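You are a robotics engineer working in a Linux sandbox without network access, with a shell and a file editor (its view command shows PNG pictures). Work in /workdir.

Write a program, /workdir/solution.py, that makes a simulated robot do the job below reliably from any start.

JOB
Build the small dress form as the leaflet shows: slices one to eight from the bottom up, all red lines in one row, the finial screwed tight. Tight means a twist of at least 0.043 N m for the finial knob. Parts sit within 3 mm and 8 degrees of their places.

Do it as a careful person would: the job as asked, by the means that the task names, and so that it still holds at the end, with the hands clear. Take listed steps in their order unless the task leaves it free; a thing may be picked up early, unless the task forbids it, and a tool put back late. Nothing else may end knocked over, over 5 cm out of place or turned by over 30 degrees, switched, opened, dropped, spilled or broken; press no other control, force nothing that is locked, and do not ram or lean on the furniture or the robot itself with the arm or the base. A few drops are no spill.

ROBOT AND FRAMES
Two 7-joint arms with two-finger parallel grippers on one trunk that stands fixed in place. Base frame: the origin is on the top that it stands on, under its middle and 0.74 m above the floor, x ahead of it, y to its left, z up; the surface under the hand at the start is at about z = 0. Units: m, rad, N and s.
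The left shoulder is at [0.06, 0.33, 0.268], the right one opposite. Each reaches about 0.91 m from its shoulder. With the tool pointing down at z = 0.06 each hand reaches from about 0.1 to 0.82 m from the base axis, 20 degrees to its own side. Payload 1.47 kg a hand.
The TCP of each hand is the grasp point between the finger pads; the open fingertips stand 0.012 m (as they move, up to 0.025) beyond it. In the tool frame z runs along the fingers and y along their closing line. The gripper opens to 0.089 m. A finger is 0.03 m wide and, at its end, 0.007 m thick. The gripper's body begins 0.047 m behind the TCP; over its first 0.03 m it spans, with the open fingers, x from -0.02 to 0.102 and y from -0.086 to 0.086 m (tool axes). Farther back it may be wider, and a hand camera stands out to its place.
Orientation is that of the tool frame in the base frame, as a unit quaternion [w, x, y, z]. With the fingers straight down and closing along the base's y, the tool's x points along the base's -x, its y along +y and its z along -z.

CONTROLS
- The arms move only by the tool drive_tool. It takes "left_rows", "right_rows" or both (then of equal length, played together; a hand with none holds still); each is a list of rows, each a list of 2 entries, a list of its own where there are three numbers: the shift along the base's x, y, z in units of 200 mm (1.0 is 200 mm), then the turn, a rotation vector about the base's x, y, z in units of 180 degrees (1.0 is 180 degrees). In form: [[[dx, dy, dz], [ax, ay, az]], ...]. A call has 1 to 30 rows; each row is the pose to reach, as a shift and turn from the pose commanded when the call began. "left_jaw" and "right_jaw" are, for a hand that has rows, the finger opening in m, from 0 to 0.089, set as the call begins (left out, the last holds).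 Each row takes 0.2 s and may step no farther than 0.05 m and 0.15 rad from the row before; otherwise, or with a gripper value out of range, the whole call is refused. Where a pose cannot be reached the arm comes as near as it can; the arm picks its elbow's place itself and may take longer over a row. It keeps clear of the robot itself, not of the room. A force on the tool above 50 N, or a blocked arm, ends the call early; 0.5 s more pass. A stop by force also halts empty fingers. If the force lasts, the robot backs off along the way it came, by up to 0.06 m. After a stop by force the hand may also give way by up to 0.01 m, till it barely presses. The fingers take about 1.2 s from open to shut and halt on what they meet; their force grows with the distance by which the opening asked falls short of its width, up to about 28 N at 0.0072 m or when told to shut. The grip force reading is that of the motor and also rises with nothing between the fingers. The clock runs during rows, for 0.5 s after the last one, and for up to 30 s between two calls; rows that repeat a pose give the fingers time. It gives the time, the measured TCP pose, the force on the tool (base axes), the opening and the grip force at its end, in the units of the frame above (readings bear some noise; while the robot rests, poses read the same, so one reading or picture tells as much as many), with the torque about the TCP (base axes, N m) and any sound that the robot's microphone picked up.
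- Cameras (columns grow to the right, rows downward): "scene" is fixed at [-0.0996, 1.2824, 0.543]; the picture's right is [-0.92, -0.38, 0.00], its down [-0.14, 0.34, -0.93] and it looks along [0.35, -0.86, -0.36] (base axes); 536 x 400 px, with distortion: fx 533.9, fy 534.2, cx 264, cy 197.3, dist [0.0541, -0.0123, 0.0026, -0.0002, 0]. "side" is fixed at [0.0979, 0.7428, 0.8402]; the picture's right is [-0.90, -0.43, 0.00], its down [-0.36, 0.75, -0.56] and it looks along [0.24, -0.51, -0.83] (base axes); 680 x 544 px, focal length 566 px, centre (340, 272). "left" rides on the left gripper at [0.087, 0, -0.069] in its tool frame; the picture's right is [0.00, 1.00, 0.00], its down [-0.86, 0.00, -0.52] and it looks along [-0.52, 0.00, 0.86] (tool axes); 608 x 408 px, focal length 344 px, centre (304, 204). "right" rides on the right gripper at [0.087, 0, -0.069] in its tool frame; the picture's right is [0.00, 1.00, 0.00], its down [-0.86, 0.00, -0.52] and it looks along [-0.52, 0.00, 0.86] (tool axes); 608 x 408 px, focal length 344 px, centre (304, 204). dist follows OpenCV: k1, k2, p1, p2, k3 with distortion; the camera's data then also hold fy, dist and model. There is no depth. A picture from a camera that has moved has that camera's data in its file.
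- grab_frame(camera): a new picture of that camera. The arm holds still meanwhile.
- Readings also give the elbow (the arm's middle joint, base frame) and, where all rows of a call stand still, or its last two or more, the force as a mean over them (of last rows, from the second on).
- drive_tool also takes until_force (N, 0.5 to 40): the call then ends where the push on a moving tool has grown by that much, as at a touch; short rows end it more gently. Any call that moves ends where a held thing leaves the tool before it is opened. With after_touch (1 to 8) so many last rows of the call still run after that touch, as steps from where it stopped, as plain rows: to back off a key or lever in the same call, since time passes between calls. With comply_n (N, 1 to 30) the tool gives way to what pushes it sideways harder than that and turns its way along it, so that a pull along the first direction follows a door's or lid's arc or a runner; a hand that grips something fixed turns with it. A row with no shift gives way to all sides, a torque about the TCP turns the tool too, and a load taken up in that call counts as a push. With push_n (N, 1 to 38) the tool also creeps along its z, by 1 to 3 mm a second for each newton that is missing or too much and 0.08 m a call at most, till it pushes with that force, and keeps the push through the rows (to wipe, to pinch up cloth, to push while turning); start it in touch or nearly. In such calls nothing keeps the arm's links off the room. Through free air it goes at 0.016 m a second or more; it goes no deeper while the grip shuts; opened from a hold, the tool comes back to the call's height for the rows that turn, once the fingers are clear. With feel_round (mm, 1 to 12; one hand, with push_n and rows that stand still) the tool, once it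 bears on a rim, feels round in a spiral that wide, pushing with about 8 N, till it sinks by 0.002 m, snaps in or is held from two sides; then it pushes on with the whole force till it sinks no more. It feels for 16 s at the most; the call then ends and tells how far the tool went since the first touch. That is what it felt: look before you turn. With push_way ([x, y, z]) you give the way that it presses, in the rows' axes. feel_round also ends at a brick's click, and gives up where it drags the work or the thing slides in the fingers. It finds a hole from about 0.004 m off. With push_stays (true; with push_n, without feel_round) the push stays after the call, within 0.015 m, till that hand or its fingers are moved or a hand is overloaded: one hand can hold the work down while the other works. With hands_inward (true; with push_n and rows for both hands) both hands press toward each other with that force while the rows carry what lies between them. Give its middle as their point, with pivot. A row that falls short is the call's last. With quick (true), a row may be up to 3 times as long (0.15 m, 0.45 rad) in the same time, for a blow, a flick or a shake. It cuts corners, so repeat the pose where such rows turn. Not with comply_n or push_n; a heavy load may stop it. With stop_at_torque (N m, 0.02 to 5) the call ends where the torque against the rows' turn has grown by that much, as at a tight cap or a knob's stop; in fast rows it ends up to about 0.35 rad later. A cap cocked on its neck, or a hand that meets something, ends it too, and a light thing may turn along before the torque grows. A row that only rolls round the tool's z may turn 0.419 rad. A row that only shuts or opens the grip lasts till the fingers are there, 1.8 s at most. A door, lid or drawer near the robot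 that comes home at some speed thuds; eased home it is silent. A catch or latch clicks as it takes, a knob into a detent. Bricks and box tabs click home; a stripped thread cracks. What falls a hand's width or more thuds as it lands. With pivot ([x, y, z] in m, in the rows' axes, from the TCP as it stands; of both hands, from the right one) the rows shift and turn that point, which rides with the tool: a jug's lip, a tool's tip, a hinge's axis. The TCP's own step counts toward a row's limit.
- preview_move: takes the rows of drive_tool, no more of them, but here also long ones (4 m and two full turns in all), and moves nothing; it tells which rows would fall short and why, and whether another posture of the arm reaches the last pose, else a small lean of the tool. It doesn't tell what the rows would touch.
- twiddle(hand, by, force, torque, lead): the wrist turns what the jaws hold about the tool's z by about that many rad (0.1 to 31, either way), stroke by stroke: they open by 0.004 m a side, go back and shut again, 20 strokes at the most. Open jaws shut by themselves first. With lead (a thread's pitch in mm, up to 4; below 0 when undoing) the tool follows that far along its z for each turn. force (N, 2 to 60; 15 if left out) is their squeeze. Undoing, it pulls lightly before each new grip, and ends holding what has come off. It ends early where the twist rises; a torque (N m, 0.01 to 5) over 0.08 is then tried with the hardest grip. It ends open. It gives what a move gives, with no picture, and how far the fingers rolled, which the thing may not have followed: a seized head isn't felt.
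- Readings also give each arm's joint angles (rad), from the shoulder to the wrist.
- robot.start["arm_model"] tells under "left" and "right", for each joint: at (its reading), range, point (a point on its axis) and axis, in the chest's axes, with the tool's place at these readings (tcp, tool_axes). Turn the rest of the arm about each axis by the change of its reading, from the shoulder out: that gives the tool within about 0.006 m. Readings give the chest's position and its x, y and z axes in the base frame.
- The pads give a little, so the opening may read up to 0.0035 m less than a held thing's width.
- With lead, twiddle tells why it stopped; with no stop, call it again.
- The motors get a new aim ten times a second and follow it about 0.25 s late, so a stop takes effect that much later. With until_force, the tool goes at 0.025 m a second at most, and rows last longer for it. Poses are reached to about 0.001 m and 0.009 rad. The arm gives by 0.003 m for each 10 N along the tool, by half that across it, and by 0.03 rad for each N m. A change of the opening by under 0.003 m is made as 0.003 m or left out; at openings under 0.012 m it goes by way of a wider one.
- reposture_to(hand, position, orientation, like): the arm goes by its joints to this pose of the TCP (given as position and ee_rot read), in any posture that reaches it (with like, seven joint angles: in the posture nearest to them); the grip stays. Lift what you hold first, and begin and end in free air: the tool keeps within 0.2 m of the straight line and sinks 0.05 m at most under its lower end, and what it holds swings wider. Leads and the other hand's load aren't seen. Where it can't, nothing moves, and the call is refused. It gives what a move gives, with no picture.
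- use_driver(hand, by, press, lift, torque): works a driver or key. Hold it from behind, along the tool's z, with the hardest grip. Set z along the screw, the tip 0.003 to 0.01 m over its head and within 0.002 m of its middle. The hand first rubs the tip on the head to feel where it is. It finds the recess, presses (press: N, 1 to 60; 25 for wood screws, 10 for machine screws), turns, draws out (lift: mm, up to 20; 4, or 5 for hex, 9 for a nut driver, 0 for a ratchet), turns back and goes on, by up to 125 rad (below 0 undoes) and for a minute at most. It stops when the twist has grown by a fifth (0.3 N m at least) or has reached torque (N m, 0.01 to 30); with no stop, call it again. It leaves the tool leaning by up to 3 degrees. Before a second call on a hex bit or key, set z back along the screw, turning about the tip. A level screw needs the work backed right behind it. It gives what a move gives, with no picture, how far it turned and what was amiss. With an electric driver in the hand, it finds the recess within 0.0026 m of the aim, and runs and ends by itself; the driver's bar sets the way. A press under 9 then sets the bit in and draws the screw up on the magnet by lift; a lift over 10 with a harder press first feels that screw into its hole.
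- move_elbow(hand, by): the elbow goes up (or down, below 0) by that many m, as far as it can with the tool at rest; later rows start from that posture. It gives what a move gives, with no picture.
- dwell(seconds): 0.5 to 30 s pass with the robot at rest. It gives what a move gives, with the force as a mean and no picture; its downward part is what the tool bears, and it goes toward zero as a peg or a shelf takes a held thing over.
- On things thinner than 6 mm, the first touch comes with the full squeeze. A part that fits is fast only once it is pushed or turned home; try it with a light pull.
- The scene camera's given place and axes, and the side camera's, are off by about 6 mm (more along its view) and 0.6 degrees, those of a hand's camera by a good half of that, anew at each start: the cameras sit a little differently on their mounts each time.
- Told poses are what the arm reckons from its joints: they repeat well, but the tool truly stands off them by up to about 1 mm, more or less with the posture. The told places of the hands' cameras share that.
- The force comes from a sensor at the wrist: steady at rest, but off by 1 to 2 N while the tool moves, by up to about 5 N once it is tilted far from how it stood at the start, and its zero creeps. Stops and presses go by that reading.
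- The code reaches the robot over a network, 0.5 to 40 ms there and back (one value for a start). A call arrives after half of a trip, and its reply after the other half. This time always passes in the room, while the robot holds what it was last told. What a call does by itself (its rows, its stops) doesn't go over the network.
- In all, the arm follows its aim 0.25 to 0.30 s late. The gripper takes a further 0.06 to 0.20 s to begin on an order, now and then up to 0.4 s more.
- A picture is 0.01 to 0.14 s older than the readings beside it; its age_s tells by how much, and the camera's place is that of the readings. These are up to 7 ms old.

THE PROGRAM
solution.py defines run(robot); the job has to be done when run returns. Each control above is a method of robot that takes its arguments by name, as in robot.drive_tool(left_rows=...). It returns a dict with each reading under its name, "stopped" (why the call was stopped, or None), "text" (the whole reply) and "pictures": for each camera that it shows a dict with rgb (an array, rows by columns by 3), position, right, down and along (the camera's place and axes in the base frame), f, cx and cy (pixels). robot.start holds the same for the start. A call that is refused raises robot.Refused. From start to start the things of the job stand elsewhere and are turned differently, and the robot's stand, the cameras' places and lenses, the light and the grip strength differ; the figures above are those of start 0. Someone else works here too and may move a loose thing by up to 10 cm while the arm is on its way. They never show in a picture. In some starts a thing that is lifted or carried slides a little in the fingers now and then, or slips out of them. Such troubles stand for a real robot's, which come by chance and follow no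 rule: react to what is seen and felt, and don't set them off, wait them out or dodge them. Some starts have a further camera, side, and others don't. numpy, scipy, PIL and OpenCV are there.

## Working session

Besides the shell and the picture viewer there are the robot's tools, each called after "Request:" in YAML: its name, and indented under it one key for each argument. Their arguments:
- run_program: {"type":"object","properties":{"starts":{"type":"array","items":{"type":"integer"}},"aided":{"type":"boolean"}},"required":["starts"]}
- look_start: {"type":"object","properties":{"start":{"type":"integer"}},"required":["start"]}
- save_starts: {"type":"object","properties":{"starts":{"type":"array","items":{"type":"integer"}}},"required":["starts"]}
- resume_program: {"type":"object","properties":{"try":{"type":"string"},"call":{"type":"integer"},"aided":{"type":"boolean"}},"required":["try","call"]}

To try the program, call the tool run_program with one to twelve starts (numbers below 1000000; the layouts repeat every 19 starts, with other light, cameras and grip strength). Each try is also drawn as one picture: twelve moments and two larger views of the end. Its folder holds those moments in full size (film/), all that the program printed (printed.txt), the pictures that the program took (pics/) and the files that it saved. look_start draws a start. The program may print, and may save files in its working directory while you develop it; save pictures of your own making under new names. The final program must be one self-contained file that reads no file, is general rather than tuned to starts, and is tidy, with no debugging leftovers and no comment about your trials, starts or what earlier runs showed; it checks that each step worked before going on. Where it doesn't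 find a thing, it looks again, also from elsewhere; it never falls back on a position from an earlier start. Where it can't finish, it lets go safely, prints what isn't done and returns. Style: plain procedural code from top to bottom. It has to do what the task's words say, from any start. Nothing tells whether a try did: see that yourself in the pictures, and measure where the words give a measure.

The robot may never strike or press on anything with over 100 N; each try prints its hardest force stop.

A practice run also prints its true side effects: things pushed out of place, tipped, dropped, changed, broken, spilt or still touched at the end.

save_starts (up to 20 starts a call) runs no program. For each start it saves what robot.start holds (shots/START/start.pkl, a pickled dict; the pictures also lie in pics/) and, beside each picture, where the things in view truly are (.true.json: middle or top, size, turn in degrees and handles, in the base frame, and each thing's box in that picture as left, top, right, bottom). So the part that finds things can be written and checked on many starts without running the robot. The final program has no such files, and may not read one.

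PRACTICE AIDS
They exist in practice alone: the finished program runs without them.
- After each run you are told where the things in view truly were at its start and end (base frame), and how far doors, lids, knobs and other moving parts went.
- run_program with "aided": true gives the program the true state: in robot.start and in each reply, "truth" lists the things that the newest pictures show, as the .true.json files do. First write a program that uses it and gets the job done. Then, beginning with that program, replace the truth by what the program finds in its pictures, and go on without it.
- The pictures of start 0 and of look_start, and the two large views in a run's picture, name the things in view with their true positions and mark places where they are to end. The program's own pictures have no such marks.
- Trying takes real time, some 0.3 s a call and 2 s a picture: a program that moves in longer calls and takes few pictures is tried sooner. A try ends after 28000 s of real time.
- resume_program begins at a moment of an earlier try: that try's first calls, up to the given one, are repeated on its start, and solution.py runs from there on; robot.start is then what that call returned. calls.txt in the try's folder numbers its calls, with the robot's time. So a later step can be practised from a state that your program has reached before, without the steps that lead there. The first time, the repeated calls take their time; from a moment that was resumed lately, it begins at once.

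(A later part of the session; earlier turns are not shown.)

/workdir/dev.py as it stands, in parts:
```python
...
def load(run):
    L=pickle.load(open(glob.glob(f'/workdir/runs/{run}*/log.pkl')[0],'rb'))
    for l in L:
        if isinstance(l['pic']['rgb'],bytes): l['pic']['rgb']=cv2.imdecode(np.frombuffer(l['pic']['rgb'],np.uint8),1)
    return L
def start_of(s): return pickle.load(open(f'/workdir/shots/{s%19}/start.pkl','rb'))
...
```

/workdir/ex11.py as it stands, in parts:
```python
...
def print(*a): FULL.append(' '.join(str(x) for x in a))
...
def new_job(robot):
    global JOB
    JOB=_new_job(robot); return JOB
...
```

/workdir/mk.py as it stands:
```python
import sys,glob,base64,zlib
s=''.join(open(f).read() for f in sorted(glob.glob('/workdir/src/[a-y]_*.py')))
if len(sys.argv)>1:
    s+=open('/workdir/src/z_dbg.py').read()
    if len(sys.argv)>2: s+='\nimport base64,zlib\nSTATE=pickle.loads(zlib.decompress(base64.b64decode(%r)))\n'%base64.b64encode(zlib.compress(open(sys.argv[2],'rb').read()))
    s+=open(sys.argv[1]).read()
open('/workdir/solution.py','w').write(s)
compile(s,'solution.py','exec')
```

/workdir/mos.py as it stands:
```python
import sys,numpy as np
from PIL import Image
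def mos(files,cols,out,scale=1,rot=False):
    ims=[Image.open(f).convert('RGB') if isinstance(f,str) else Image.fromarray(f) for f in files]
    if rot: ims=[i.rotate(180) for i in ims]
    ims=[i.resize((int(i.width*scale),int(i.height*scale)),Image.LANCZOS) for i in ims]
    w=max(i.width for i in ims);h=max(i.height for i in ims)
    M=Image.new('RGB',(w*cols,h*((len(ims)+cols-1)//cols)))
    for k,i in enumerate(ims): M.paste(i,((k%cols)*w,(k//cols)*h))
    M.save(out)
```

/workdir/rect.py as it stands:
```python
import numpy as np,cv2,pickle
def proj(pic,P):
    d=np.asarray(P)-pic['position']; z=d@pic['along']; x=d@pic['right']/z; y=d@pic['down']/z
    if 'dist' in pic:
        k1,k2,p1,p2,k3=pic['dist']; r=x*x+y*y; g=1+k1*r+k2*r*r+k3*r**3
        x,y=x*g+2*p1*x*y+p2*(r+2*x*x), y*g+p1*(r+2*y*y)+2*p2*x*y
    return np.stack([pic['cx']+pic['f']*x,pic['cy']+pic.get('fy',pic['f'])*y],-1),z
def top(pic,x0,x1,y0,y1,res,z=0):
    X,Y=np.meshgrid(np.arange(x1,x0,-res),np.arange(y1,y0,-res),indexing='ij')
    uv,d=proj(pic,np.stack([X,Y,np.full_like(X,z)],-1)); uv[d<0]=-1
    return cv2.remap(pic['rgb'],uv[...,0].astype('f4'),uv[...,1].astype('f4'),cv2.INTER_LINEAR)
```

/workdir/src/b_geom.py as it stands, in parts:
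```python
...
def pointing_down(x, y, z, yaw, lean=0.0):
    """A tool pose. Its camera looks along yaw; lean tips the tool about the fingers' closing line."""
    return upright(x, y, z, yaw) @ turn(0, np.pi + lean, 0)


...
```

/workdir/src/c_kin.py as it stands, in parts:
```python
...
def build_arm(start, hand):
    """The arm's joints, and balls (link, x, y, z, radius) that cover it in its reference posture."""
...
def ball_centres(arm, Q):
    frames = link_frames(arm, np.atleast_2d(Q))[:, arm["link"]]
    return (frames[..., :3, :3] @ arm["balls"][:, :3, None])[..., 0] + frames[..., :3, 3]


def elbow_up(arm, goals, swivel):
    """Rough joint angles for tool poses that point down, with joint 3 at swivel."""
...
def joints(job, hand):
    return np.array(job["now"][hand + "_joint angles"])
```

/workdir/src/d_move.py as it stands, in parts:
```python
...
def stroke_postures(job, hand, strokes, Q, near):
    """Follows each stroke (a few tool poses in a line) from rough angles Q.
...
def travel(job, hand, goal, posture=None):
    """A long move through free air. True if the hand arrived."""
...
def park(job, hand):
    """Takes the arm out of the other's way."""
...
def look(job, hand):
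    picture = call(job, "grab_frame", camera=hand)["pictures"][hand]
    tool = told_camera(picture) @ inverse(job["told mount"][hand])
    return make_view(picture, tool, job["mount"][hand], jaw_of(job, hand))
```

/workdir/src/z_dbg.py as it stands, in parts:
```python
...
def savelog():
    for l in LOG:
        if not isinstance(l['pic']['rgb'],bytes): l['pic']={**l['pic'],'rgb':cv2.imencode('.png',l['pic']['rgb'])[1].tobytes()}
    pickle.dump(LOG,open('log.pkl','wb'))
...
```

View /workdir/runs/017_start25/film.png

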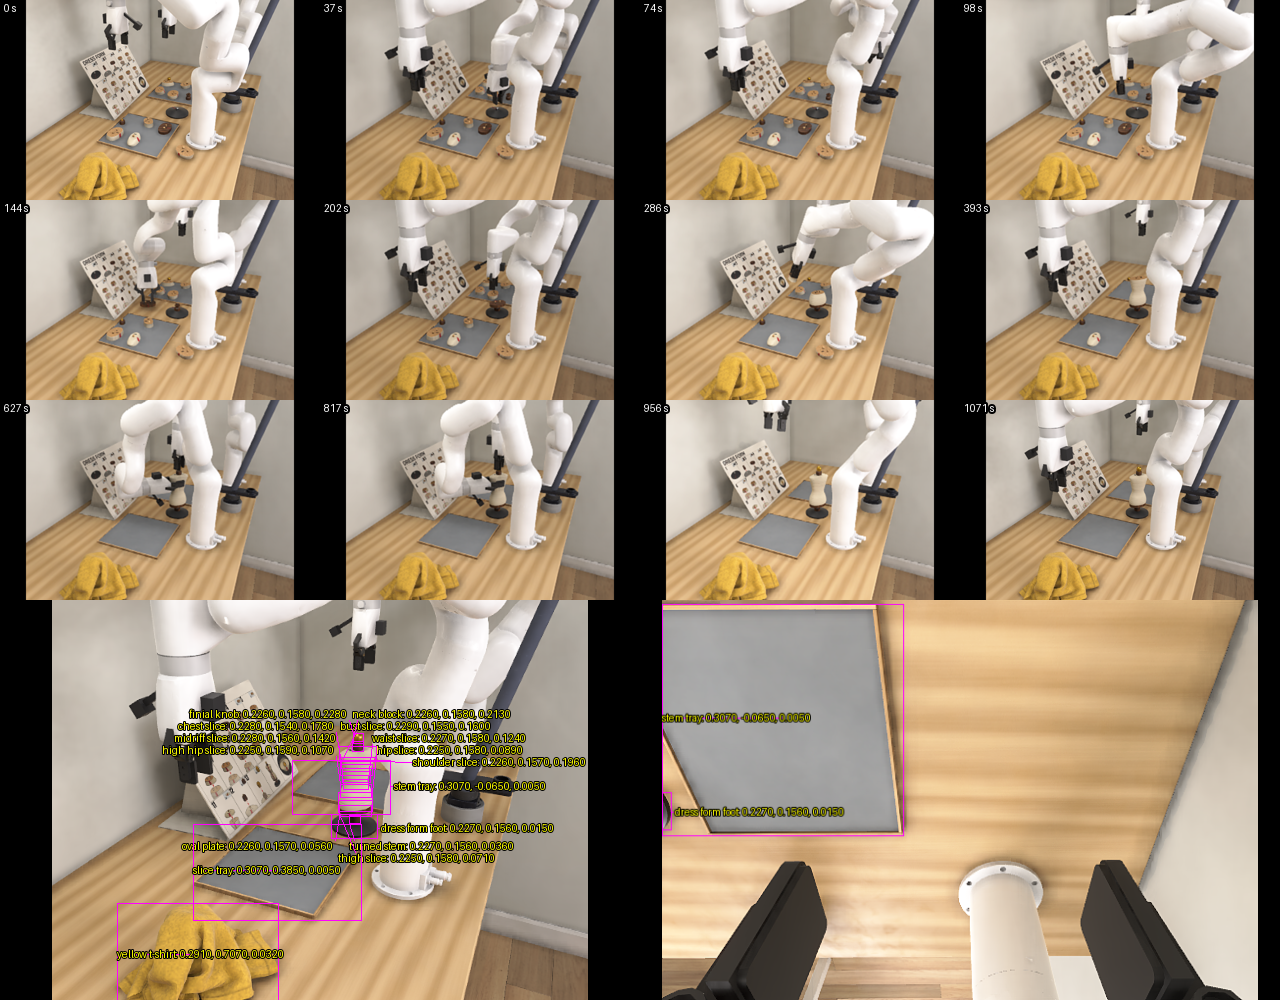

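```bash
cd /workdir && ls shots/6 shots/6/pics; python3 - <<'EOF'
from dev import *
ims=[]
for s in range(19):
    st=start_of(s); p=st['pictures']
    print(s,list(p), [ (k,np.round(p[k]['position'],2).tolist()) for k in p if k in('side','scene')])
    if 'side' in p and len(ims)<6: ims.append(cv2.resize(p['side']['rgb'],(510,408)))
mos(ims,3,'v/a.png')
EOF
cat shots/6/pics/*scene.true.json | python3 -c "
import json,sys
d=json.load(sys.stdin)
for t in (d if isinstance(d,list) else d.get('things',d)): print(t['name'],t.get('centre'),t.get('size'))"
```

```text
shots/6:
pics
start.pkl

shots/6/pics:
000_left.json
000_left.png
000_left.true.json
000_right.json
000_right.png
000_right.true.json
000_scene.json
000_scene.png
000_scene.true.json
000_side.json
000_side.png
000_side.true.json
0 ['scene', 'right', 'left', 'side'] [('scene', [-0.1, 1.28, 0.54]), ('side', [0.1, 0.74, 0.84])]
1 ['scene', 'right', 'left', 'side'] [('scene', [0.28, 0.69, 0.47]), ('side', [0.02, -0.04, 1.0])]
2 ['scene', 'right', 'left', 'side'] [('scene', [-0.06, 0.89, 0.5]), ('side', [-0.03, -0.21, 0.83])]
3 ['scene', 'right', 'left', 'side'] [('scene', [0.1, 0.97, 0.44]), ('side', [0.06, 0.24, 1.02])]
4 ['scene', 'right', 'left', 'side'] [('scene', [-0.35, -0.31, 0.52]), ('side', [0.49, 0.98, 0.7])]
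5 ['scene', 'right', 'left', 'side'] [('scene', [0.29, 0.85, 0.43]), ('side', [0.0, -0.46, 0.85])]
6 ['scene', 'right', 'left', 'side'] [('scene', [0.18, 0.98, 0.45]), ('side', [-0.02, 0.21, 1.03])]
7 ['scene', 'right', 'left', 'side'] [('scene', [0.36, 0.8, 0.45]), ('side', [-0.07, -0.06, 1.02])]
8 ['scene', 'right', 'left', 'side'] [('scene', [0.28, 0.76, 0.36]), ('side', [0.0, -0.05, 0.98])]
9 ['scene', 'right', 'left', 'side'] [('scene', [0.43, 1.18, 0.37]), ('side', [-0.06, -0.22, 0.89])]
10 ['scene', 'right', 'left', 'side'] [('scene', [0.39, 0.81, 0.37]), ('side', [-0.06, -0.57, 0.73])]
11 ['scene', 'right', 'left', 'side'] [('scene', [0.01, 0.87, 0.41]), ('side', [-0.16, -0.3, 0.76])]
12 ['scene', 'right', 'left', 'side'] [('scene', [0.24, 0.93, 0.39]), ('side', [-0.21, 0.99, 0.85])]
13 ['scene', 'right', 'left', 'side'] [('scene', [0.04, 0.76, 0.5]), ('side', [-0.09, -0.39, 0.82])]
14 ['scene', 'right', 'left', 'side'] [('scene', [0.51, 0.78, 0.39]), ('side', [-0.17, -0.39, 0.83])]
15 ['scene', 'right', 'left', 'side'] [('scene', [-0.01, 0.93, 0.4]), ('side', [0.41, 1.17, 0.85])]
16 ['scene', 'right', 'left', 'side'] [('scene', [-0.08, 0.91, 0.41]), ('side', [-0.07, -0.23, 0.82])]
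17 ['scene', 'right', 'left', 'side'] [('scene', [0.01, 0.96, 0.44]), ('side', [-0.04, 1.52, 1.01])]
18 ['scene', 'right', 'left', 'side'] [('scene', [0.12, 0.77, 0.45]), ('side', [-0.04, 1.34, 0.96])]
dress form foot [0.227, 0.156, 0.015] [0.11, 0.11, 0.03]
turned stem [0.221, -0.003, 0.024] [0.028, 0.028, 0.036]
oval plate [0.222, 0.323, 0.016] [0.08, 0.052, 0.02]
thigh slice [0.309, -0.003, 0.019] [0.084, 0.056, 0.026]
hip slice [0.395, 0.447, 0.019] [0.084, 0.056, 0.026]
high hip slice [0.392, -0.142, 0.019] [0.077, 0.052, 0.026]
waist slice [0.305, 0.311, 0.019] [0.063, 0.042, 0.026]
midriff slice [0.287, -0.147, 0.019] [0.066, 0.047, 0.026]
bust slice [0.095, 0.442, 0.013] [0.075, 0.055, 0.026]
chest slice [0.392, -0.021, 0.019] [0.086, 0.055, 0.026]
shoulder slice [0.306, 0.447, 0.019] [0.089, 0.047, 0.026]
neck block [0.415, 0.353, 0.018] [0.026, 0.026, 0.024]
finial knob [0.416, -0.219, 0.011] [0.022, 0.022, 0.021]
slice tray [0.307, 0.385, 0.005] [0.256, 0.264, 0.01]
stem tray [0.307, -0.065, 0.005] [0.256, 0.264, 0.01]
dress form leaflet [0.571, 0.134, 0.133] [0.42, 0.193, 0.265]
```

View /workdir/v/a.png

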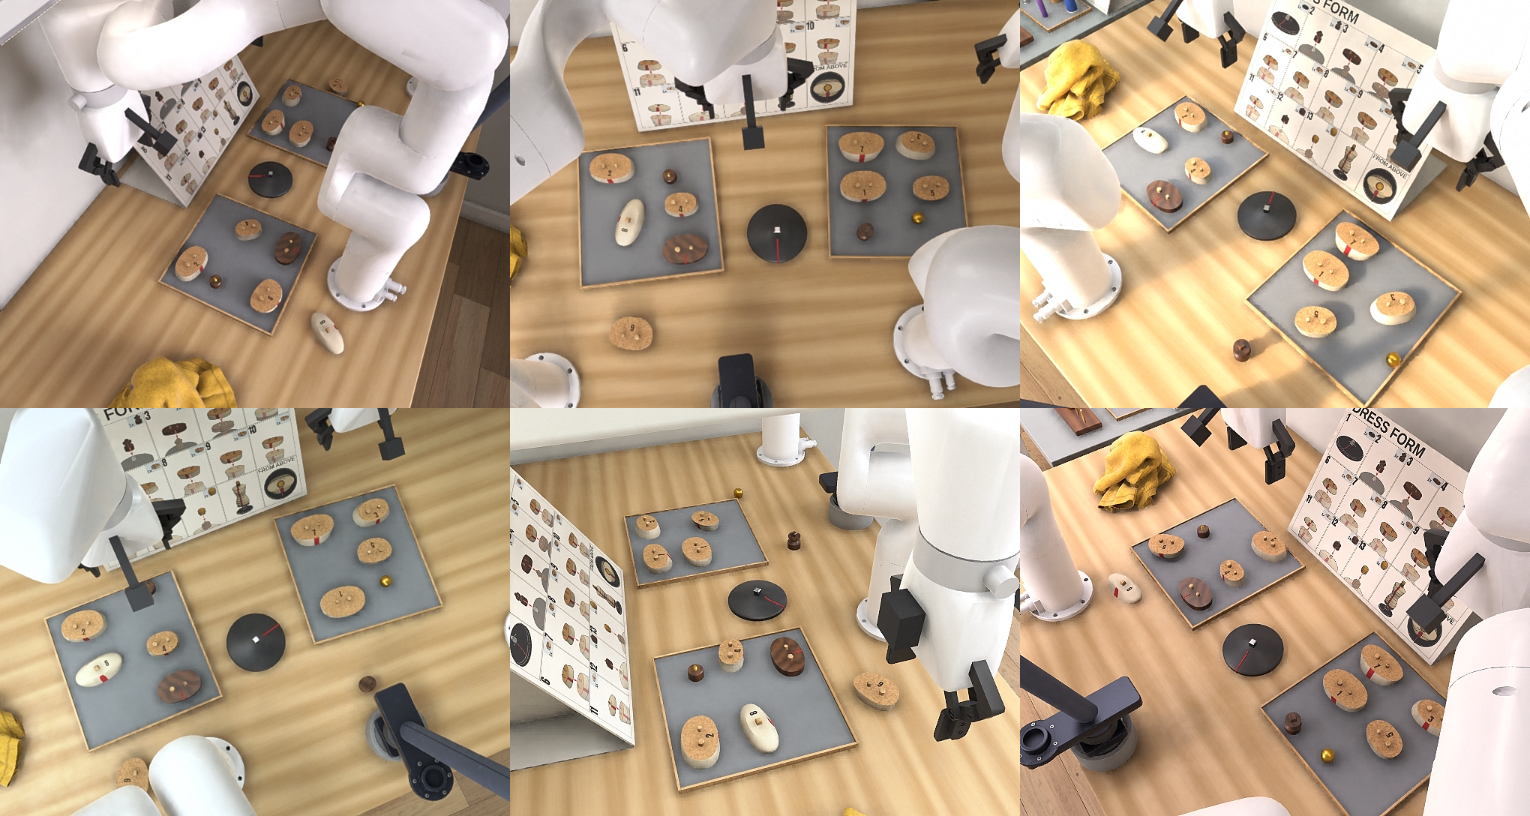

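```bash
cd /workdir && cat > ex13.py <<'EOF'
def run(robot):
    job=new_job(robot)
    for hand,y in (('left',0.33),('right',-0.2)):
        for x,z,yaw in ((0.40,0.33,0.0),(0.36,0.42,0.0)):
            goal=pointing_down(x,y,z,np.pi,np.pi/2-0.15)
            if goal[0,2]<0: goal=pointing_down(x,y,z,np.pi,-np.pi/2+0.15)
            Q=elbow_up(job['arm'][hand],np.array([goal]*60),job['chance'].uniform(-1,1,60))
            Q,g=stroke_postures(job,hand,np.array([[goal]]*60),Q+job['chance'].normal(size=Q.shape)*[0,0.3,0,0.3,0.5,0.6,1],None)
            b=np.argmax(np.minimum(g,0.03)-0.003*np.abs(Q-joints(job,hand)).sum(1))
            print(hand,goal[:3,:3].round(1).tolist(),g[b],travel(job,hand,goal,Q[b]) if g[b]>0 else None)
            look(job,hand)
        park(job,hand)
    savelog()
EOF
python3 mk.py ex13.py
```

```text
(no output)
```

Request:
run_program:
  starts: [25,19,8]
  aided: true

```text
start 25: the program ran to its end; ended at 16 s after 10 calls; force stops 1, the hardest at 50 N; side effects: none; picture: runs/018_start25/film.png
truly, at the start (base frame, m): dress form foot middle [0.227, 0.156, 0.015], turned 47.0 degrees; turned stem middle [0.221, -0.003, 0.024], turned -90.0 degrees; oval plate middle [0.222, 0.323, 0.016], turned -90.0 degrees; thigh slice middle [0.309, -0.003, 0.019], turned -86.0 degrees; hip slice middle [0.395, 0.447, 0.019], turned -97.0 degrees; high hip slice middle [0.392, -0.142, 0.019], turned 31.0 degrees; waist slice middle [0.306, 0.311, 0.019], turned 124.0 degrees; midriff slice middle [0.287, -0.147, 0.019], turned 63.0 degrees; bust slice middle [0.095, 0.442, 0.013], turned 151.0 degrees; chest slice middle [0.392, -0.021, 0.019], turned -76.0 degrees; shoulder slice middle [0.306, 0.447, 0.019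], turned -82.0 degrees; neck block middle [0.415, 0.353, 0.018], turned 163.0 degrees; finial knob middle [0.416, -0.219, 0.011], turned 180.0 degrees; stem tray middle [0.307, -0.065, 0.005], turned -90.0 degrees; dress form leaflet middle [0.571, 0.134, 0.133], turned -87.0 degrees; slice tray middle [0.307, 0.385, 0.005], turned -90.0 degrees
truly, at the end (base frame, m): dress form foot middle [0.227, 0.156, 0.015], turned 47.0 degrees; turned stem middle [0.221, -0.003, 0.024], turned -90.0 degrees; oval plate middle [0.222, 0.323, 0.016], turned -90.0 degrees; thigh slice middle [0.309, -0.003, 0.019], turned -86.0 degrees; hip slice middle [0.395, 0.447, 0.019], turned -97.0 degrees; high hip slice middle [0.392, -0.142, 0.019], turned 31.0 degrees; waist slice middle [0.306, 0.311, 0.019], turned 124.0 degrees; midriff slice middle [0.287, -0.147, 0.019], turned 63.0 degrees; bust slice middle [0.095, 0.442, 0.013], turned 151.0 degrees; chest slice middle [0.392, -0.021, 0.019], turned -76.0 degrees; shoulder slice middle [0.306, 0.447, 0.019], turned -82.0 degrees; neck block middle [0.415, 0.353, 0.018], turned 163.0 degrees; finial knob middle [0.416, -0.219, 0.011], turned 180.0 degrees; yellow t-shirt middle [0.291, 0.707, 0.032], its own corners (two of the hem, then the upper outer ends) [[0.287, 0.786, 0.001], [0.295, 0.714, 0.001], [0.193, 0.658, 0.001], [0.368, 0.762, 0.001]], the middle of its top edge [0.268, 0.623, 0.005], 20% lying open; slice tray middle [0.307, 0.385, 0.005], turned -90.0 degrees; stem tray middle [0.307, -0.065, 0.005], turned -90.0 degrees
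   ! 1 t2 reposture_to the left wrist leant on something, up to 32 N|stops so far: 1, the hardest at 50 N|stopped (left hand): the force on the tool passed its limit at 50 N (the readings are from after the stop); the commanded pose is now the measured one
left [[0.1, -0.0, 1.0], [-0.0, -1.0, -0.0], [1.0, 0.0, -0.1]] 0.026593082900448754 False
   ! 3 t3 reposture_to the left wrist leant on something, up to 33 N|stops so far: 2, the hardest at 50 N|stopped (left hand): the arm was blocked (hand on something outside); the commanded pose is now the measured one
left [[0.1, -0.0, 1.0], [-0.0, -1.0, -0.0], [1.0, 0.0, -0.1]] 0.02671763752471157 False
   ! 5 t6 reposture_to the left wrist leant on something, up to 8 N|stops so far: 2, the hardest at 50 N
   ! 6 t10 reposture_to stops so far: 2, the hardest at 50 N
right [[0.1, -0.0, 1.0], [-0.0, -1.0, -0.0], [1.0, 0.0, -0.1]] 0.05228724418520074 True
   ! 8 t12 reposture_to stops so far: 2, the hardest at 50 N
right [[0.1, -0.0, 1.0], [-0.0, -1.0, -0.0], [1.0, 0.0, -0.1]] 0.02670094303658814 True
   ! 10 t16 reposture_to stops so far: 2, the hardest at 50 N

start 19: the program ran to its end; ended at 20 s after 10 calls; force stops 0; side effects: none; picture: runs/018_start19/film.png
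truly, at the start (base frame, m): dress form foot middle [0.338, 0.162, 0.015], turned 110.0 degrees; turned stem middle [0.237, 0.002, 0.024], turned -93.0 degrees; oval plate middle [0.222, 0.323, 0.016], turned -90.0 degrees; thigh slice middle [0.325, -0.001, 0.019], turned -89.0 degrees; hip slice middle [0.395, 0.447, 0.019], turned -97.0 degrees; high hip slice middle [0.405, -0.129, 0.019], turned -84.0 degrees; waist slice middle [0.32, 0.321, 0.019], turned 41.0 degrees; midriff slice middle [0.301, -0.222, 0.013], turned 136.0 degrees; bust slice middle [0.216, 0.448, 0.019], turned -99.0 degrees; chest slice middle [0.404, -0.005, 0.019], turned -91.0 degrees; shoulder slice middle [0.079, 0.458, 0.013], turned -35.0 degrees; neck block middle [0.327, 0.462, 0.018], turned -56.0 degrees; finial knob middle [0.216, -0.173, 0.017], turned -119.0 degrees; stem tray middle [0.32, -0.063, 0.005], turned -93.0 degrees; slice tray middle [0.307, 0.385, 0.005], turned -90.0 degrees; dress form leaflet middle [0.581, 0.117, 0.133], turned -89.0 degrees
truly, at the end (base frame, m): dress form foot middle [0.338, 0.162, 0.015], turned 110.0 degrees; turned stem middle [0.237, 0.002, 0.024], turned -93.0 degrees; oval plate middle [0.222, 0.323, 0.016], turned -90.0 degrees; thigh slice middle [0.325, -0.001, 0.019], turned -89.0 degrees; hip slice middle [0.395, 0.447, 0.019], turned -97.0 degrees; high hip slice middle [0.405, -0.129, 0.019], turned -84.0 degrees; waist slice middle [0.32, 0.321, 0.019], turned 41.0 degrees; midriff slice middle [0.301, -0.222, 0.013], turned 136.0 degrees; bust slice middle [0.216, 0.448, 0.019], turned -99.0 degrees; chest slice middle [0.404, -0.005, 0.019], turned -91.0 degrees; shoulder slice middle [0.079, 0.458, 0.013],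 turned -35.0 degrees; neck block middle [0.327, 0.462, 0.018], turned -56.0 degrees; finial knob middle [0.216, -0.173, 0.017], turned -119.0 degrees; yellow t-shirt middle [0.291, 0.707, 0.032], its own corners (two of the hem, then the upper outer ends) [[0.287, 0.786, 0.001], [0.295, 0.714, 0.001], [0.193, 0.658, 0.001], [0.368, 0.762, 0.001]], the middle of its top edge [0.268, 0.623, 0.005], 20% lying open; slice tray middle [0.307, 0.385, 0.005], turned -90.0 degrees; stem tray middle [0.32, -0.063, 0.005], turned -93.0 degrees
left [[0.1, -0.0, 1.0], [-0.0, -1.0, -0.0], [1.0, 0.0, -0.1]] 0.02635318707903133 True
left [[0.1, -0.0, 1.0], [-0.0, -1.0, -0.0], [1.0, 0.0, -0.1]] 0.026470214298064842 True
right [[0.1, -0.0, 1.0], [-0.0, -1.0, -0.0], [1.0, 0.0, -0.1]] 0.052194593962066535 True
right [[0.1, -0.0, 1.0], [-0.0, -1.0, -0.0], [1.0, 0.0, -0.1]] 0.026560249636330788 True

start 8: the program ran to its end; ended at 21 s after 10 calls; force stops 0; side effects: none; picture: runs/018_start8/film.png
truly, at the start (base frame, m): dress form foot middle [0.364, -0.036, 0.015], turned -110.0 degrees; turned stem middle [0.16, -0.137, 0.018], turned -117.0 degrees; oval plate middle [0.271, 0.122, 0.016], turned -88.0 degrees; thigh slice middle [0.359, -0.203, 0.019], turned -86.0 degrees; hip slice middle [0.439, 0.253, 0.019], turned -95.0 degrees; high hip slice middle [0.444, -0.327, 0.019], turned -81.0 degrees; waist slice middle [0.356, 0.126, 0.019], turned -91.0 degrees; midriff slice middle [0.354, -0.327, 0.019], turned -84.0 degrees; bust slice middle [0.26, 0.247, 0.019], turned -97.0 degrees; chest slice middle [0.457, -0.182, 0.019], turned 95.0 degrees; shoulder slice middle [0.35, 0.25, 0.019], turned -80.0 degrees; neck block middle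 [0.466, 0.156, 0.018], turned 28.0 degrees; finial knob middle [0.462, -0.41, 0.011], turned 10.0 degrees; stem tray middle [0.357, -0.265, 0.005], turned -90.0 degrees; slice tray middle [0.354, 0.188, 0.005], turned -88.0 degrees; dress form leaflet middle [0.63, -0.044, 0.133], turned -89.0 degrees
truly, at the end (base frame, m): dress form foot middle [0.364, -0.036, 0.015], turned -110.0 degrees; turned stem middle [0.16, -0.137, 0.018], turned -117.0 degrees; oval plate middle [0.271, 0.122, 0.016], turned -88.0 degrees; thigh slice middle [0.359, -0.203, 0.019], turned -86.0 degrees; hip slice middle [0.439, 0.253, 0.019], turned -95.0 degrees; high hip slice middle [0.444, -0.327, 0.019], turned -81.0 degrees; waist slice middle [0.356, 0.126, 0.019], turned -91.0 degrees; midriff slice middle [0.354, -0.327, 0.019], turned -84.0 degrees; bust slice middle [0.26, 0.247, 0.019], turned -97.0 degrees; chest slice middle [0.457, -0.182, 0.019], turned 95.0 degrees; shoulder slice middle [0.35, 0.25, 0.019], turned -80.0 degrees; neck block middle [0.466, 0.156, 0.018], turned 28.0 degrees; finial knob middle [0.462, -0.41, 0.011], turned 10.0 degrees; yellow t-shirt middle [0.341, 0.507, 0.032], its own corners (two of the hem, then the upper outer ends) [[0.337, 0.586, 0.001], [0.345, 0.514, 0.001], [0.243, 0.458, 0.001], [0.418, 0.562, 0.001]], the middle of its top edge [0.318, 0.423, 0.005], 20% lying open; stem tray middle [0.357, -0.265, 0.005], turned -90.0 degrees; dress form leaflet middle [0.63, -0.044, 0.133], turned -89.0 degrees
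left [[0.1, -0.0, 1.0], [-0.0, -1.0, -0.0], [1.0, 0.0, -0.1]] 0.026362708647640336 True
left [[0.1, -0.0, 1.0], [-0.0, -1.0, -0.0], [1.0, 0.0, -0.1]] 0.026141861902862842 True
right [[0.1, -0.0, 1.0], [-0.0, -1.0, -0.0], [1.0, 0.0, -0.1]] 0.037621728729330194 True
right [[0.1, -0.0, 1.0], [-0.0, -1.0, -0.0], [1.0, 0.0, -0.1]] 0.027676756752152906 True
```

```bash
cd /workdir && python3 - <<'EOF'
from dev import *
ims=[]
for r in ('018_start25','018_start19','018_start8'):
    for l in load(r):
        p=l['pic']; ims.append(cv2.resize(p['rgb'],(456,306))[::1,::1]); print(r,l['n'],np.round(p['position'],3),np.round(p['along'],2),np.round(p['down'],2),l['read'][l['cam']+'_joint angles'],l['read'][l['cam']+'_position'])
mos(ims,4,'v/a.png')
EOF
```

```text
018_start25 2 [0.336 0.186 0.454] [ 0.62 -0.27 -0.74] [0.75 0.48 0.45] [0.773, -0.553, -0.463, 2.164, 0.199, 1.173, -2.583] [0.4291, 0.1758, 0.3946]
018_start25 4 [0.334 0.162 0.468] [ 0.65 -0.32 -0.69] [0.71 0.59 0.39] [0.757, -0.588, -0.428, 2.21, 0.307, 1.073, -2.529] [0.4287, 0.1519, 0.4112]
018_start25 7 [ 0.345 -0.199  0.427] [ 0.77 -0.   -0.64] [-0.64  0.   -0.77] [2.021, -0.52, -0.892, 2.93, 1.14, -1.567, -0.658] [0.3998, -0.1997, 0.3304]
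018_start25 9 [ 0.304 -0.2    0.517] [ 0.77 -0.   -0.64] [-0.64  0.   -0.77] [1.089, -0.637, 0.187, 2.761, 1.62, -1.155, -1.026] [0.3594, -0.1999, 0.4199]
018_start19 2 [0.344 0.33  0.426] [ 0.77  0.   -0.64] [-0.64 -0.   -0.77] [-0.145, -1.182, 0.37, 2.964, 2.693, 0.105, -2.358] [0.3998, 0.3302, 0.3301]
018_start19 4 [0.305 0.33  0.516] [ 0.77 -0.   -0.64] [-0.64  0.   -0.77] [0.536, -1.229, 0.164, 2.875, 1.887, -0.579, -1.665] [0.3603, 0.3298, 0.42]
018_start19 7 [ 0.345 -0.2    0.427] [ 0.77  0.   -0.64] [-0.64 -0.   -0.77] [2.018, -0.518, -0.894, 2.936, 1.131, -1.566, -0.653] [0.4001, -0.1994, 0.3301]
018_start19 9 [ 0.304 -0.2    0.517] [ 0.77  0.   -0.64] [-0.64  0.   -0.77] [1.086, -0.641, 0.188, 2.765, 1.616, -1.148, -1.025] [0.3597, -0.1997, 0.42]
018_start8 2 [0.344 0.33  0.425] [ 0.77  0.   -0.64] [-0.64 -0.   -0.77] [-0.141, -1.182, 0.365, 2.964, 2.7, 0.103, -2.365] [0.3995, 0.3302, 0.3298]
018_start8 4 [0.304 0.33  0.516] [ 0.77  0.   -0.64] [-0.64 -0.   -0.77] [0.346, -1.248, 0.216, 2.834, 2.094, -0.429, -1.854] [0.3601, 0.3292, 0.4197]
018_start8 7 [ 0.344 -0.2    0.426] [ 0.77  0.   -0.64] [-0.64  0.   -0.77] [0.017, -1.105, 0.396, 2.925, -2.025, 0.152, 2.414] [0.3999, -0.1998, 0.3296]
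018_start8 9 [ 0.304 -0.2    0.517] [ 0.77  0.   -0.64] [-0.64 -0.   -0.77] [1.286, -0.632, 0.026, 2.768, 1.567, -1.26, -1.021] [0.3597, -0.2003, 0.4202]
```

View /workdir/v/a.png

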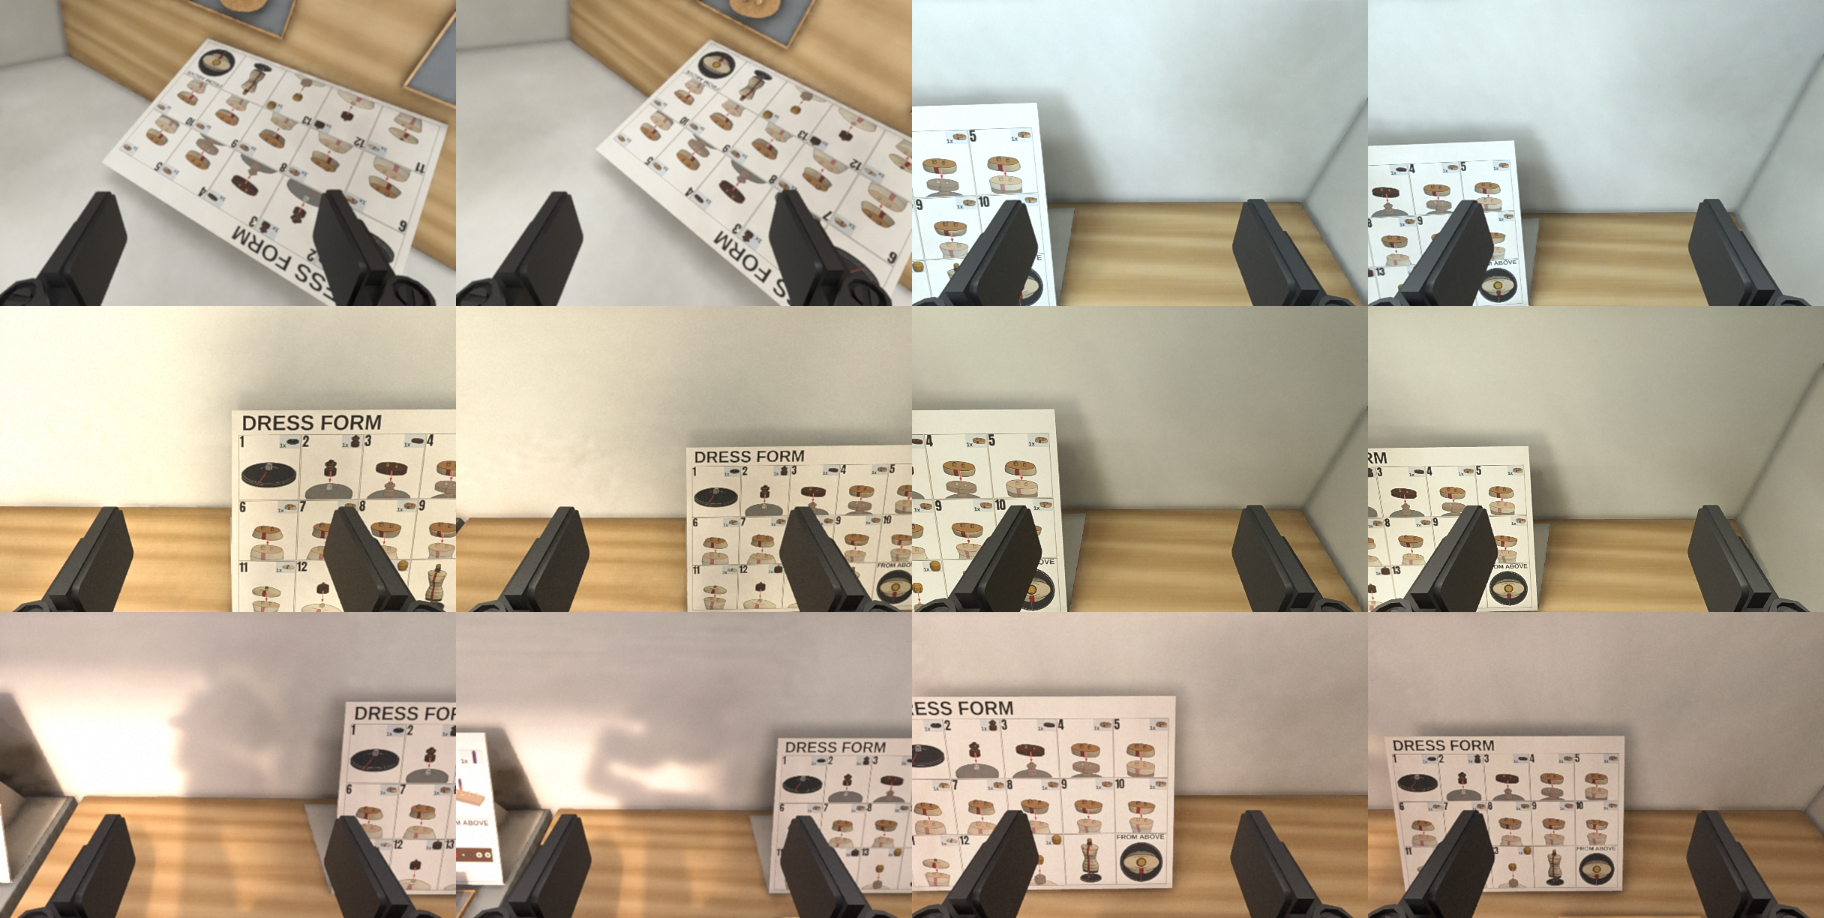

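```bash
cd /workdir && python3 - <<'EOF'
from dev import *
np.set_printoptions(suppress=True,linewidth=170,precision=3)
st=start_of(25); arm=build_arm(st,'left')
print(st['left_position'],st['left_joint angles'])
for q in ([0.773, -0.553, -0.463, 2.164, 0.199, 1.173, -2.583],[0.757, -0.588, -0.428, 2.21, 0.307, 1.073, -2.529],st['left_joint angles'],[0.998, -0.436, 0.044, 1.782, -0.262, 1.852, 1.733],[0.817, -0.672, 0.028, 1.998, -0.183, 1.611, 0.759]):
    c=ball_centres(arm,np.array(q))[0]; k=np.argsort(-c[:,2])[:4]; print([(int(arm['link'][i]),c[i].round(3).tolist()) for i in k], 'wrist',c[arm['link']==6][0])
EOF
cat > ex13.py <<'EOF'
def run(robot):
    job=new_job(robot); hand='right'
    for x,y,z,yaw in ((0.36,-0.25,0.3,0.5),(0.36,-0.05,0.3,0.5),(0.36,-0.05,0.3,0.0),(0.36,-0.25,0.3,-0.2)):
        goal=pointing_down(x,y,z,yaw,-np.pi/2+0.1)
        Q=elbow_up(job['arm'][hand],np.array([goal]*200),job['chance'].uniform(-1,1,200))
        Q,g=stroke_postures(job,hand,np.array([[goal]]*200),Q+job['chance'].normal(size=Q.shape)*[0,0.3,0,0.3,1.5,0.6,2],None)
        b=np.argmax(np.minimum(g,0.03)-0.003*np.abs(Q-joints(job,hand)).sum(1))
        print(hand,goal[:3,:3].round(1).tolist(),g[b],travel(job,hand,goal,Q[b]) if g[b]>0 else None)
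        look(job,hand)
    savelog()
EOF
python3 mk.py ex13.py
```

```text
[0.4237, 0.3351, 0.2456] [1.075, -0.644, -0.897, 2.327, -0.511, 1.295, -2.697]
[(6, [0.393, 0.301, 0.62]), (5, [0.306, 0.264, 0.611]), (5, [0.282, 0.284, 0.609]), (5, [0.258, 0.305, 0.607])] wrist [0.323 0.31  0.588]
[(6, [0.38, 0.303, 0.617]), (5, [0.295, 0.262, 0.61]), (5, [0.271, 0.283, 0.607]), (5, [0.247, 0.304, 0.605])] wrist [0.311 0.306 0.582]
[(4, [0.191, 0.445, 0.545]), (4, [0.171, 0.478, 0.542]), (4, [0.151, 0.512, 0.538]), (4, [0.151, 0.512, 0.538])] wrist [0.356 0.367 0.492]
[(6, [0.216, 0.054, 0.717]), (6, [0.196, 0.086, 0.712]), (6, [0.175, 0.119, 0.708]), (5, [0.131, 0.089, 0.693])] wrist [0.175 0.119 0.708]
[(6, [0.216, 0.142, 0.716]), (6, [0.193, 0.17, 0.702]), (6, [0.17, 0.197, 0.688]), (7, [0.227, 0.141, 0.678])] wrist [0.17  0.197 0.688]
```

Request:
run_program:
  starts: [25,19]
  aided: true

```text
start 25: the program ran to its end; ended at 6 s after 6 calls; force stops 0; side effects: none; picture: runs/019_start25/film.png
truly, at the start (base frame, m): dress form foot middle [0.227, 0.156, 0.015], turned 47.0 degrees; turned stem middle [0.221, -0.003, 0.024], turned -90.0 degrees; oval plate middle [0.222, 0.323, 0.016], turned -90.0 degrees; thigh slice middle [0.309, -0.003, 0.019], turned -86.0 degrees; hip slice middle [0.395, 0.447, 0.019], turned -97.0 degrees; high hip slice middle [0.392, -0.142, 0.019], turned 31.0 degrees; waist slice middle [0.306, 0.311, 0.019], turned 124.0 degrees; midriff slice middle [0.287, -0.147, 0.019], turned 63.0 degrees; bust slice middle [0.095, 0.442, 0.013], turned 151.0 degrees; chest slice middle [0.392, -0.021, 0.019], turned -76.0 degrees; shoulder slice middle [0.306, 0.447, 0.019], turned -82.0 degrees; neck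 block middle [0.415, 0.353, 0.018], turned 163.0 degrees; finial knob middle [0.416, -0.219, 0.011], turned 180.0 degrees; stem tray middle [0.307, -0.065, 0.005], turned -90.0 degrees; dress form leaflet middle [0.571, 0.134, 0.133], turned -87.0 degrees; slice tray middle [0.307, 0.385, 0.005], turned -90.0 degrees
truly, at the end (base frame, m): dress form foot middle [0.227, 0.156, 0.015], turned 47.0 degrees; turned stem middle [0.221, -0.003, 0.024], turned -90.0 degrees; oval plate middle [0.222, 0.323, 0.016], turned -90.0 degrees; thigh slice middle [0.309, -0.003, 0.019], turned -86.0 degrees; hip slice middle [0.395, 0.447, 0.019], turned -97.0 degrees; high hip slice middle [0.392, -0.142, 0.019], turned 31.0 degrees; waist slice middle [0.306, 0.311, 0.019], turned 124.0 degrees; midriff slice middle [0.287, -0.147, 0.019], turned 63.0 degrees; bust slice middle [0.095, 0.442, 0.013], turned 151.0 degrees; chest slice middle [0.392, -0.021, 0.019], turned -76.0 degrees; shoulder slice middle [0.306, 0.447, 0.019], turned -82.0 degrees; neck block middle [0.415, 0.353, 0.018], turned 163.0 degrees; finial knob middle [0.416, -0.219, 0.011], turned 180.0 degrees; stem tray middle [0.307, -0.065, 0.005], turned -90.0 degrees; dress form leaflet middle [0.571, 0.134, 0.133], turned -87.0 degrees; slice tray middle [0.307, 0.385, 0.005], turned -90.0 degrees
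right [[-0.1, -0.5, 0.9], [-0.0, 0.9, 0.5], [-1.0, 0.0, -0.1]] -0.046194609197871286 None
right [[-0.1, -0.5, 0.9], [-0.0, 0.9, 0.5], [-1.0, 0.0, -0.1]] 0.031921872267694204 True
right [[-0.1, 0.0, 1.0], [0.0, 1.0, 0.0], [-1.0, 0.0, -0.1]] 0.07522369699247358 True
right [[-0.1, 0.2, 1.0], [0.0, 1.0, -0.2], [-1.0, 0.0, -0.1]] -0.013448443984635905 None

start 19: the program ran to its end; ended at 6 s after 6 calls; force stops 0; side effects: none; picture: runs/019_start19/film.png
truly, at the start (base frame, m): dress form foot middle [0.338, 0.162, 0.015], turned 110.0 degrees; turned stem middle [0.237, 0.002, 0.024], turned -93.0 degrees; oval plate middle [0.222, 0.323, 0.016], turned -90.0 degrees; thigh slice middle [0.325, -0.001, 0.019], turned -89.0 degrees; hip slice middle [0.395, 0.447, 0.019], turned -97.0 degrees; high hip slice middle [0.405, -0.129, 0.019], turned -84.0 degrees; waist slice middle [0.32, 0.321, 0.019], turned 41.0 degrees; midriff slice middle [0.301, -0.222, 0.013], turned 136.0 degrees; bust slice middle [0.216, 0.448, 0.019], turned -99.0 degrees; chest slice middle [0.404, -0.005, 0.019], turned -91.0 degrees; shoulder slice middle [0.079, 0.458, 0.013], turned -35.0 degrees; neck block middle [0.327, 0.462, 0.018], turned -56.0 degrees; finial knob middle [0.216, -0.173, 0.017], turned -119.0 degrees; stem tray middle [0.32, -0.063, 0.005], turned -93.0 degrees; slice tray middle [0.307, 0.385, 0.005], turned -90.0 degrees; dress form leaflet middle [0.581, 0.117, 0.133], turned -89.0 degrees
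truly, at the end (base frame, m): dress form foot middle [0.338, 0.162, 0.015], turned 110.0 degrees; turned stem middle [0.237, 0.002, 0.024], turned -93.0 degrees; oval plate middle [0.222, 0.323, 0.016], turned -90.0 degrees; thigh slice middle [0.325, -0.001, 0.019], turned -89.0 degrees; hip slice middle [0.395, 0.447, 0.019], turned -97.0 degrees; high hip slice middle [0.405, -0.129, 0.019], turned -84.0 degrees; waist slice middle [0.32, 0.321, 0.019], turned 41.0 degrees; midriff slice middle [0.301, -0.222, 0.013], turned 136.0 degrees; bust slice middle [0.216, 0.448, 0.019], turned -99.0 degrees; chest slice middle [0.404, -0.005, 0.019], turned -91.0 degrees; shoulder slice middle [0.079, 0.458, 0.013], turned -35.0 degrees; neck block middle [0.327, 0.462, 0.018], turned -56.0 degrees; finial knob middle [0.216, -0.173, 0.017], turned -119.0 degrees; stem tray middle [0.32, -0.063, 0.005], turned -93.0 degrees; slice tray middle [0.307, 0.385, 0.005], turned -90.0 degrees; dress form leaflet middle [0.581, 0.117, 0.133], turned -89.0 degrees
right [[-0.1, -0.5, 0.9], [-0.0, 0.9, 0.5], [-1.0, 0.0, -0.1]] -0.04682279224738324 None
right [[-0.1, -0.5, 0.9], [-0.0, 0.9, 0.5], [-1.0, 0.0, -0.1]] 0.03190299061655914 True
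right [[-0.1, 0.0, 1.0], [0.0, 1.0, 0.0], [-1.0, 0.0, -0.1]] 0.07516782082497339 True
right [[-0.1, 0.2, 1.0], [0.0, 1.0, -0.2], [-1.0, 0.0, -0.1]] -0.013610077677815677 None
```

```bash
cd /workdir && python3 - <<'EOF'
from dev import *
ims=[]
for r in ('019_start25','019_start19'):
    for l in load(r)[1:3]:
        p=l['pic']; ims.append(p['rgb'][::-1,::-1]); print(r,l['n'],np.round(p['position'],3),np.round(p['along'],2),np.round(p['down'],2))
mos(ims,2,'v/a.png')
EOF
```

```text
019_start25 3 [ 0.291 -0.087  0.221] [0.79 0.43 0.43] [-0.37 -0.2   0.9 ]
019_start25 5 [ 0.282 -0.05   0.22 ] [0.9  0.   0.43] [-0.43  0.    0.9 ]
019_start19 3 [ 0.292 -0.087  0.222] [0.79 0.44 0.43] [-0.37 -0.21  0.9 ]
019_start19 5 [ 0.282 -0.05   0.221] [0.9  0.   0.43] [-0.43 -0.    0.9 ]
```

View /workdir/v/a.png

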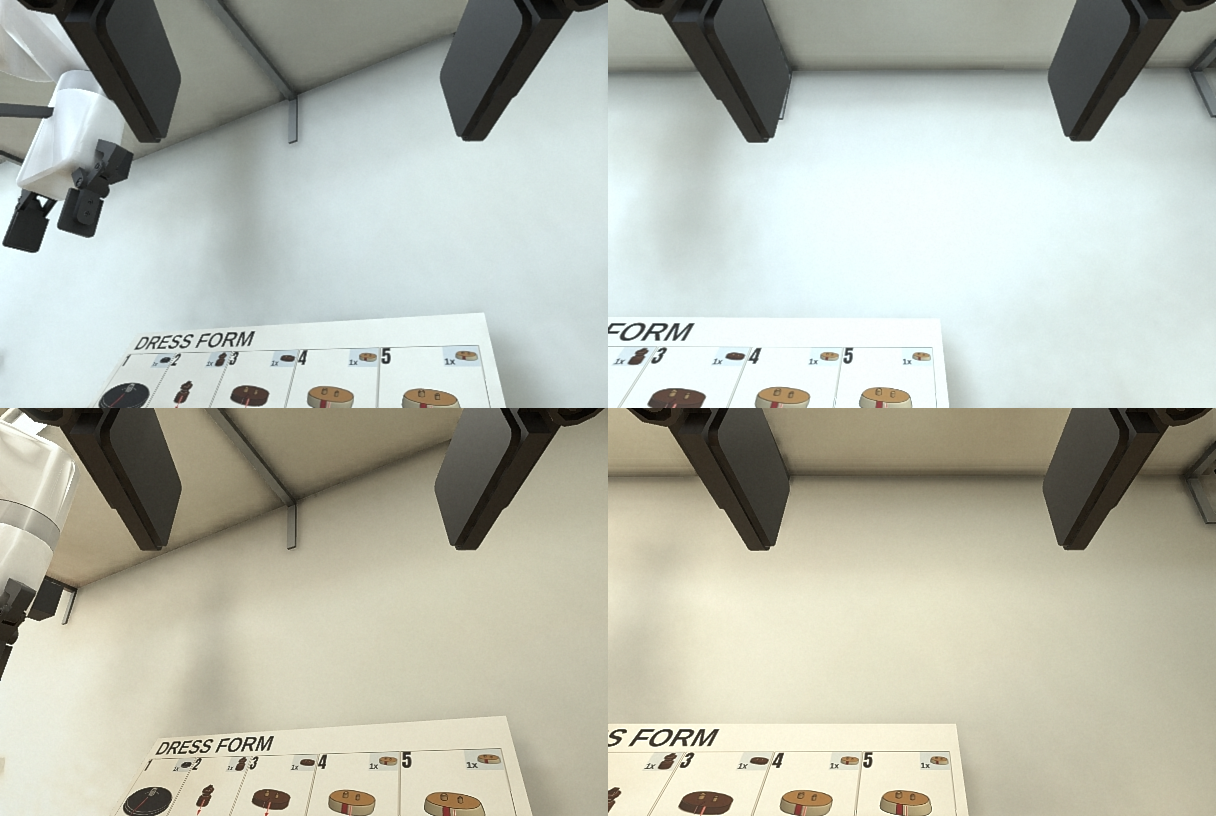

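```bash
cd /workdir && cat > ex13.py <<'EOF'
def run(robot):
    job=new_job(robot); hand='right'
    for x,y,z,yaw,up in ((0.36,-0.05,0.3,0.0,-0.1),(0.38,-0.05,0.38,0.0,0.35),(0.38,-0.05,0.42,0.3,0.7),(0.42,-0.15,0.42,0.0,0.7)):
        goal=pointing_down(x,y,z,yaw,-np.pi/2-up)
        Q=elbow_up(job['arm'][hand],np.array([goal]*300),job['chance'].uniform(-1,1,300))
        Q,g=stroke_postures(job,hand,np.array([[goal]]*300),Q+job['chance'].normal(size=Q.shape)*[0,0.3,0,0.3,1.5,0.6,2],None)
        b=np.argmax(np.minimum(g,0.03)-0.01*np.abs(Q-joints(job,hand)).sum(1))
        print(hand,g[b],travel(job,hand,goal,Q[b]) if g[b]>0 else None)
        look(job,hand)
    savelog()
EOF
python3 mk.py ex13.py
```

```text
(no output)
```

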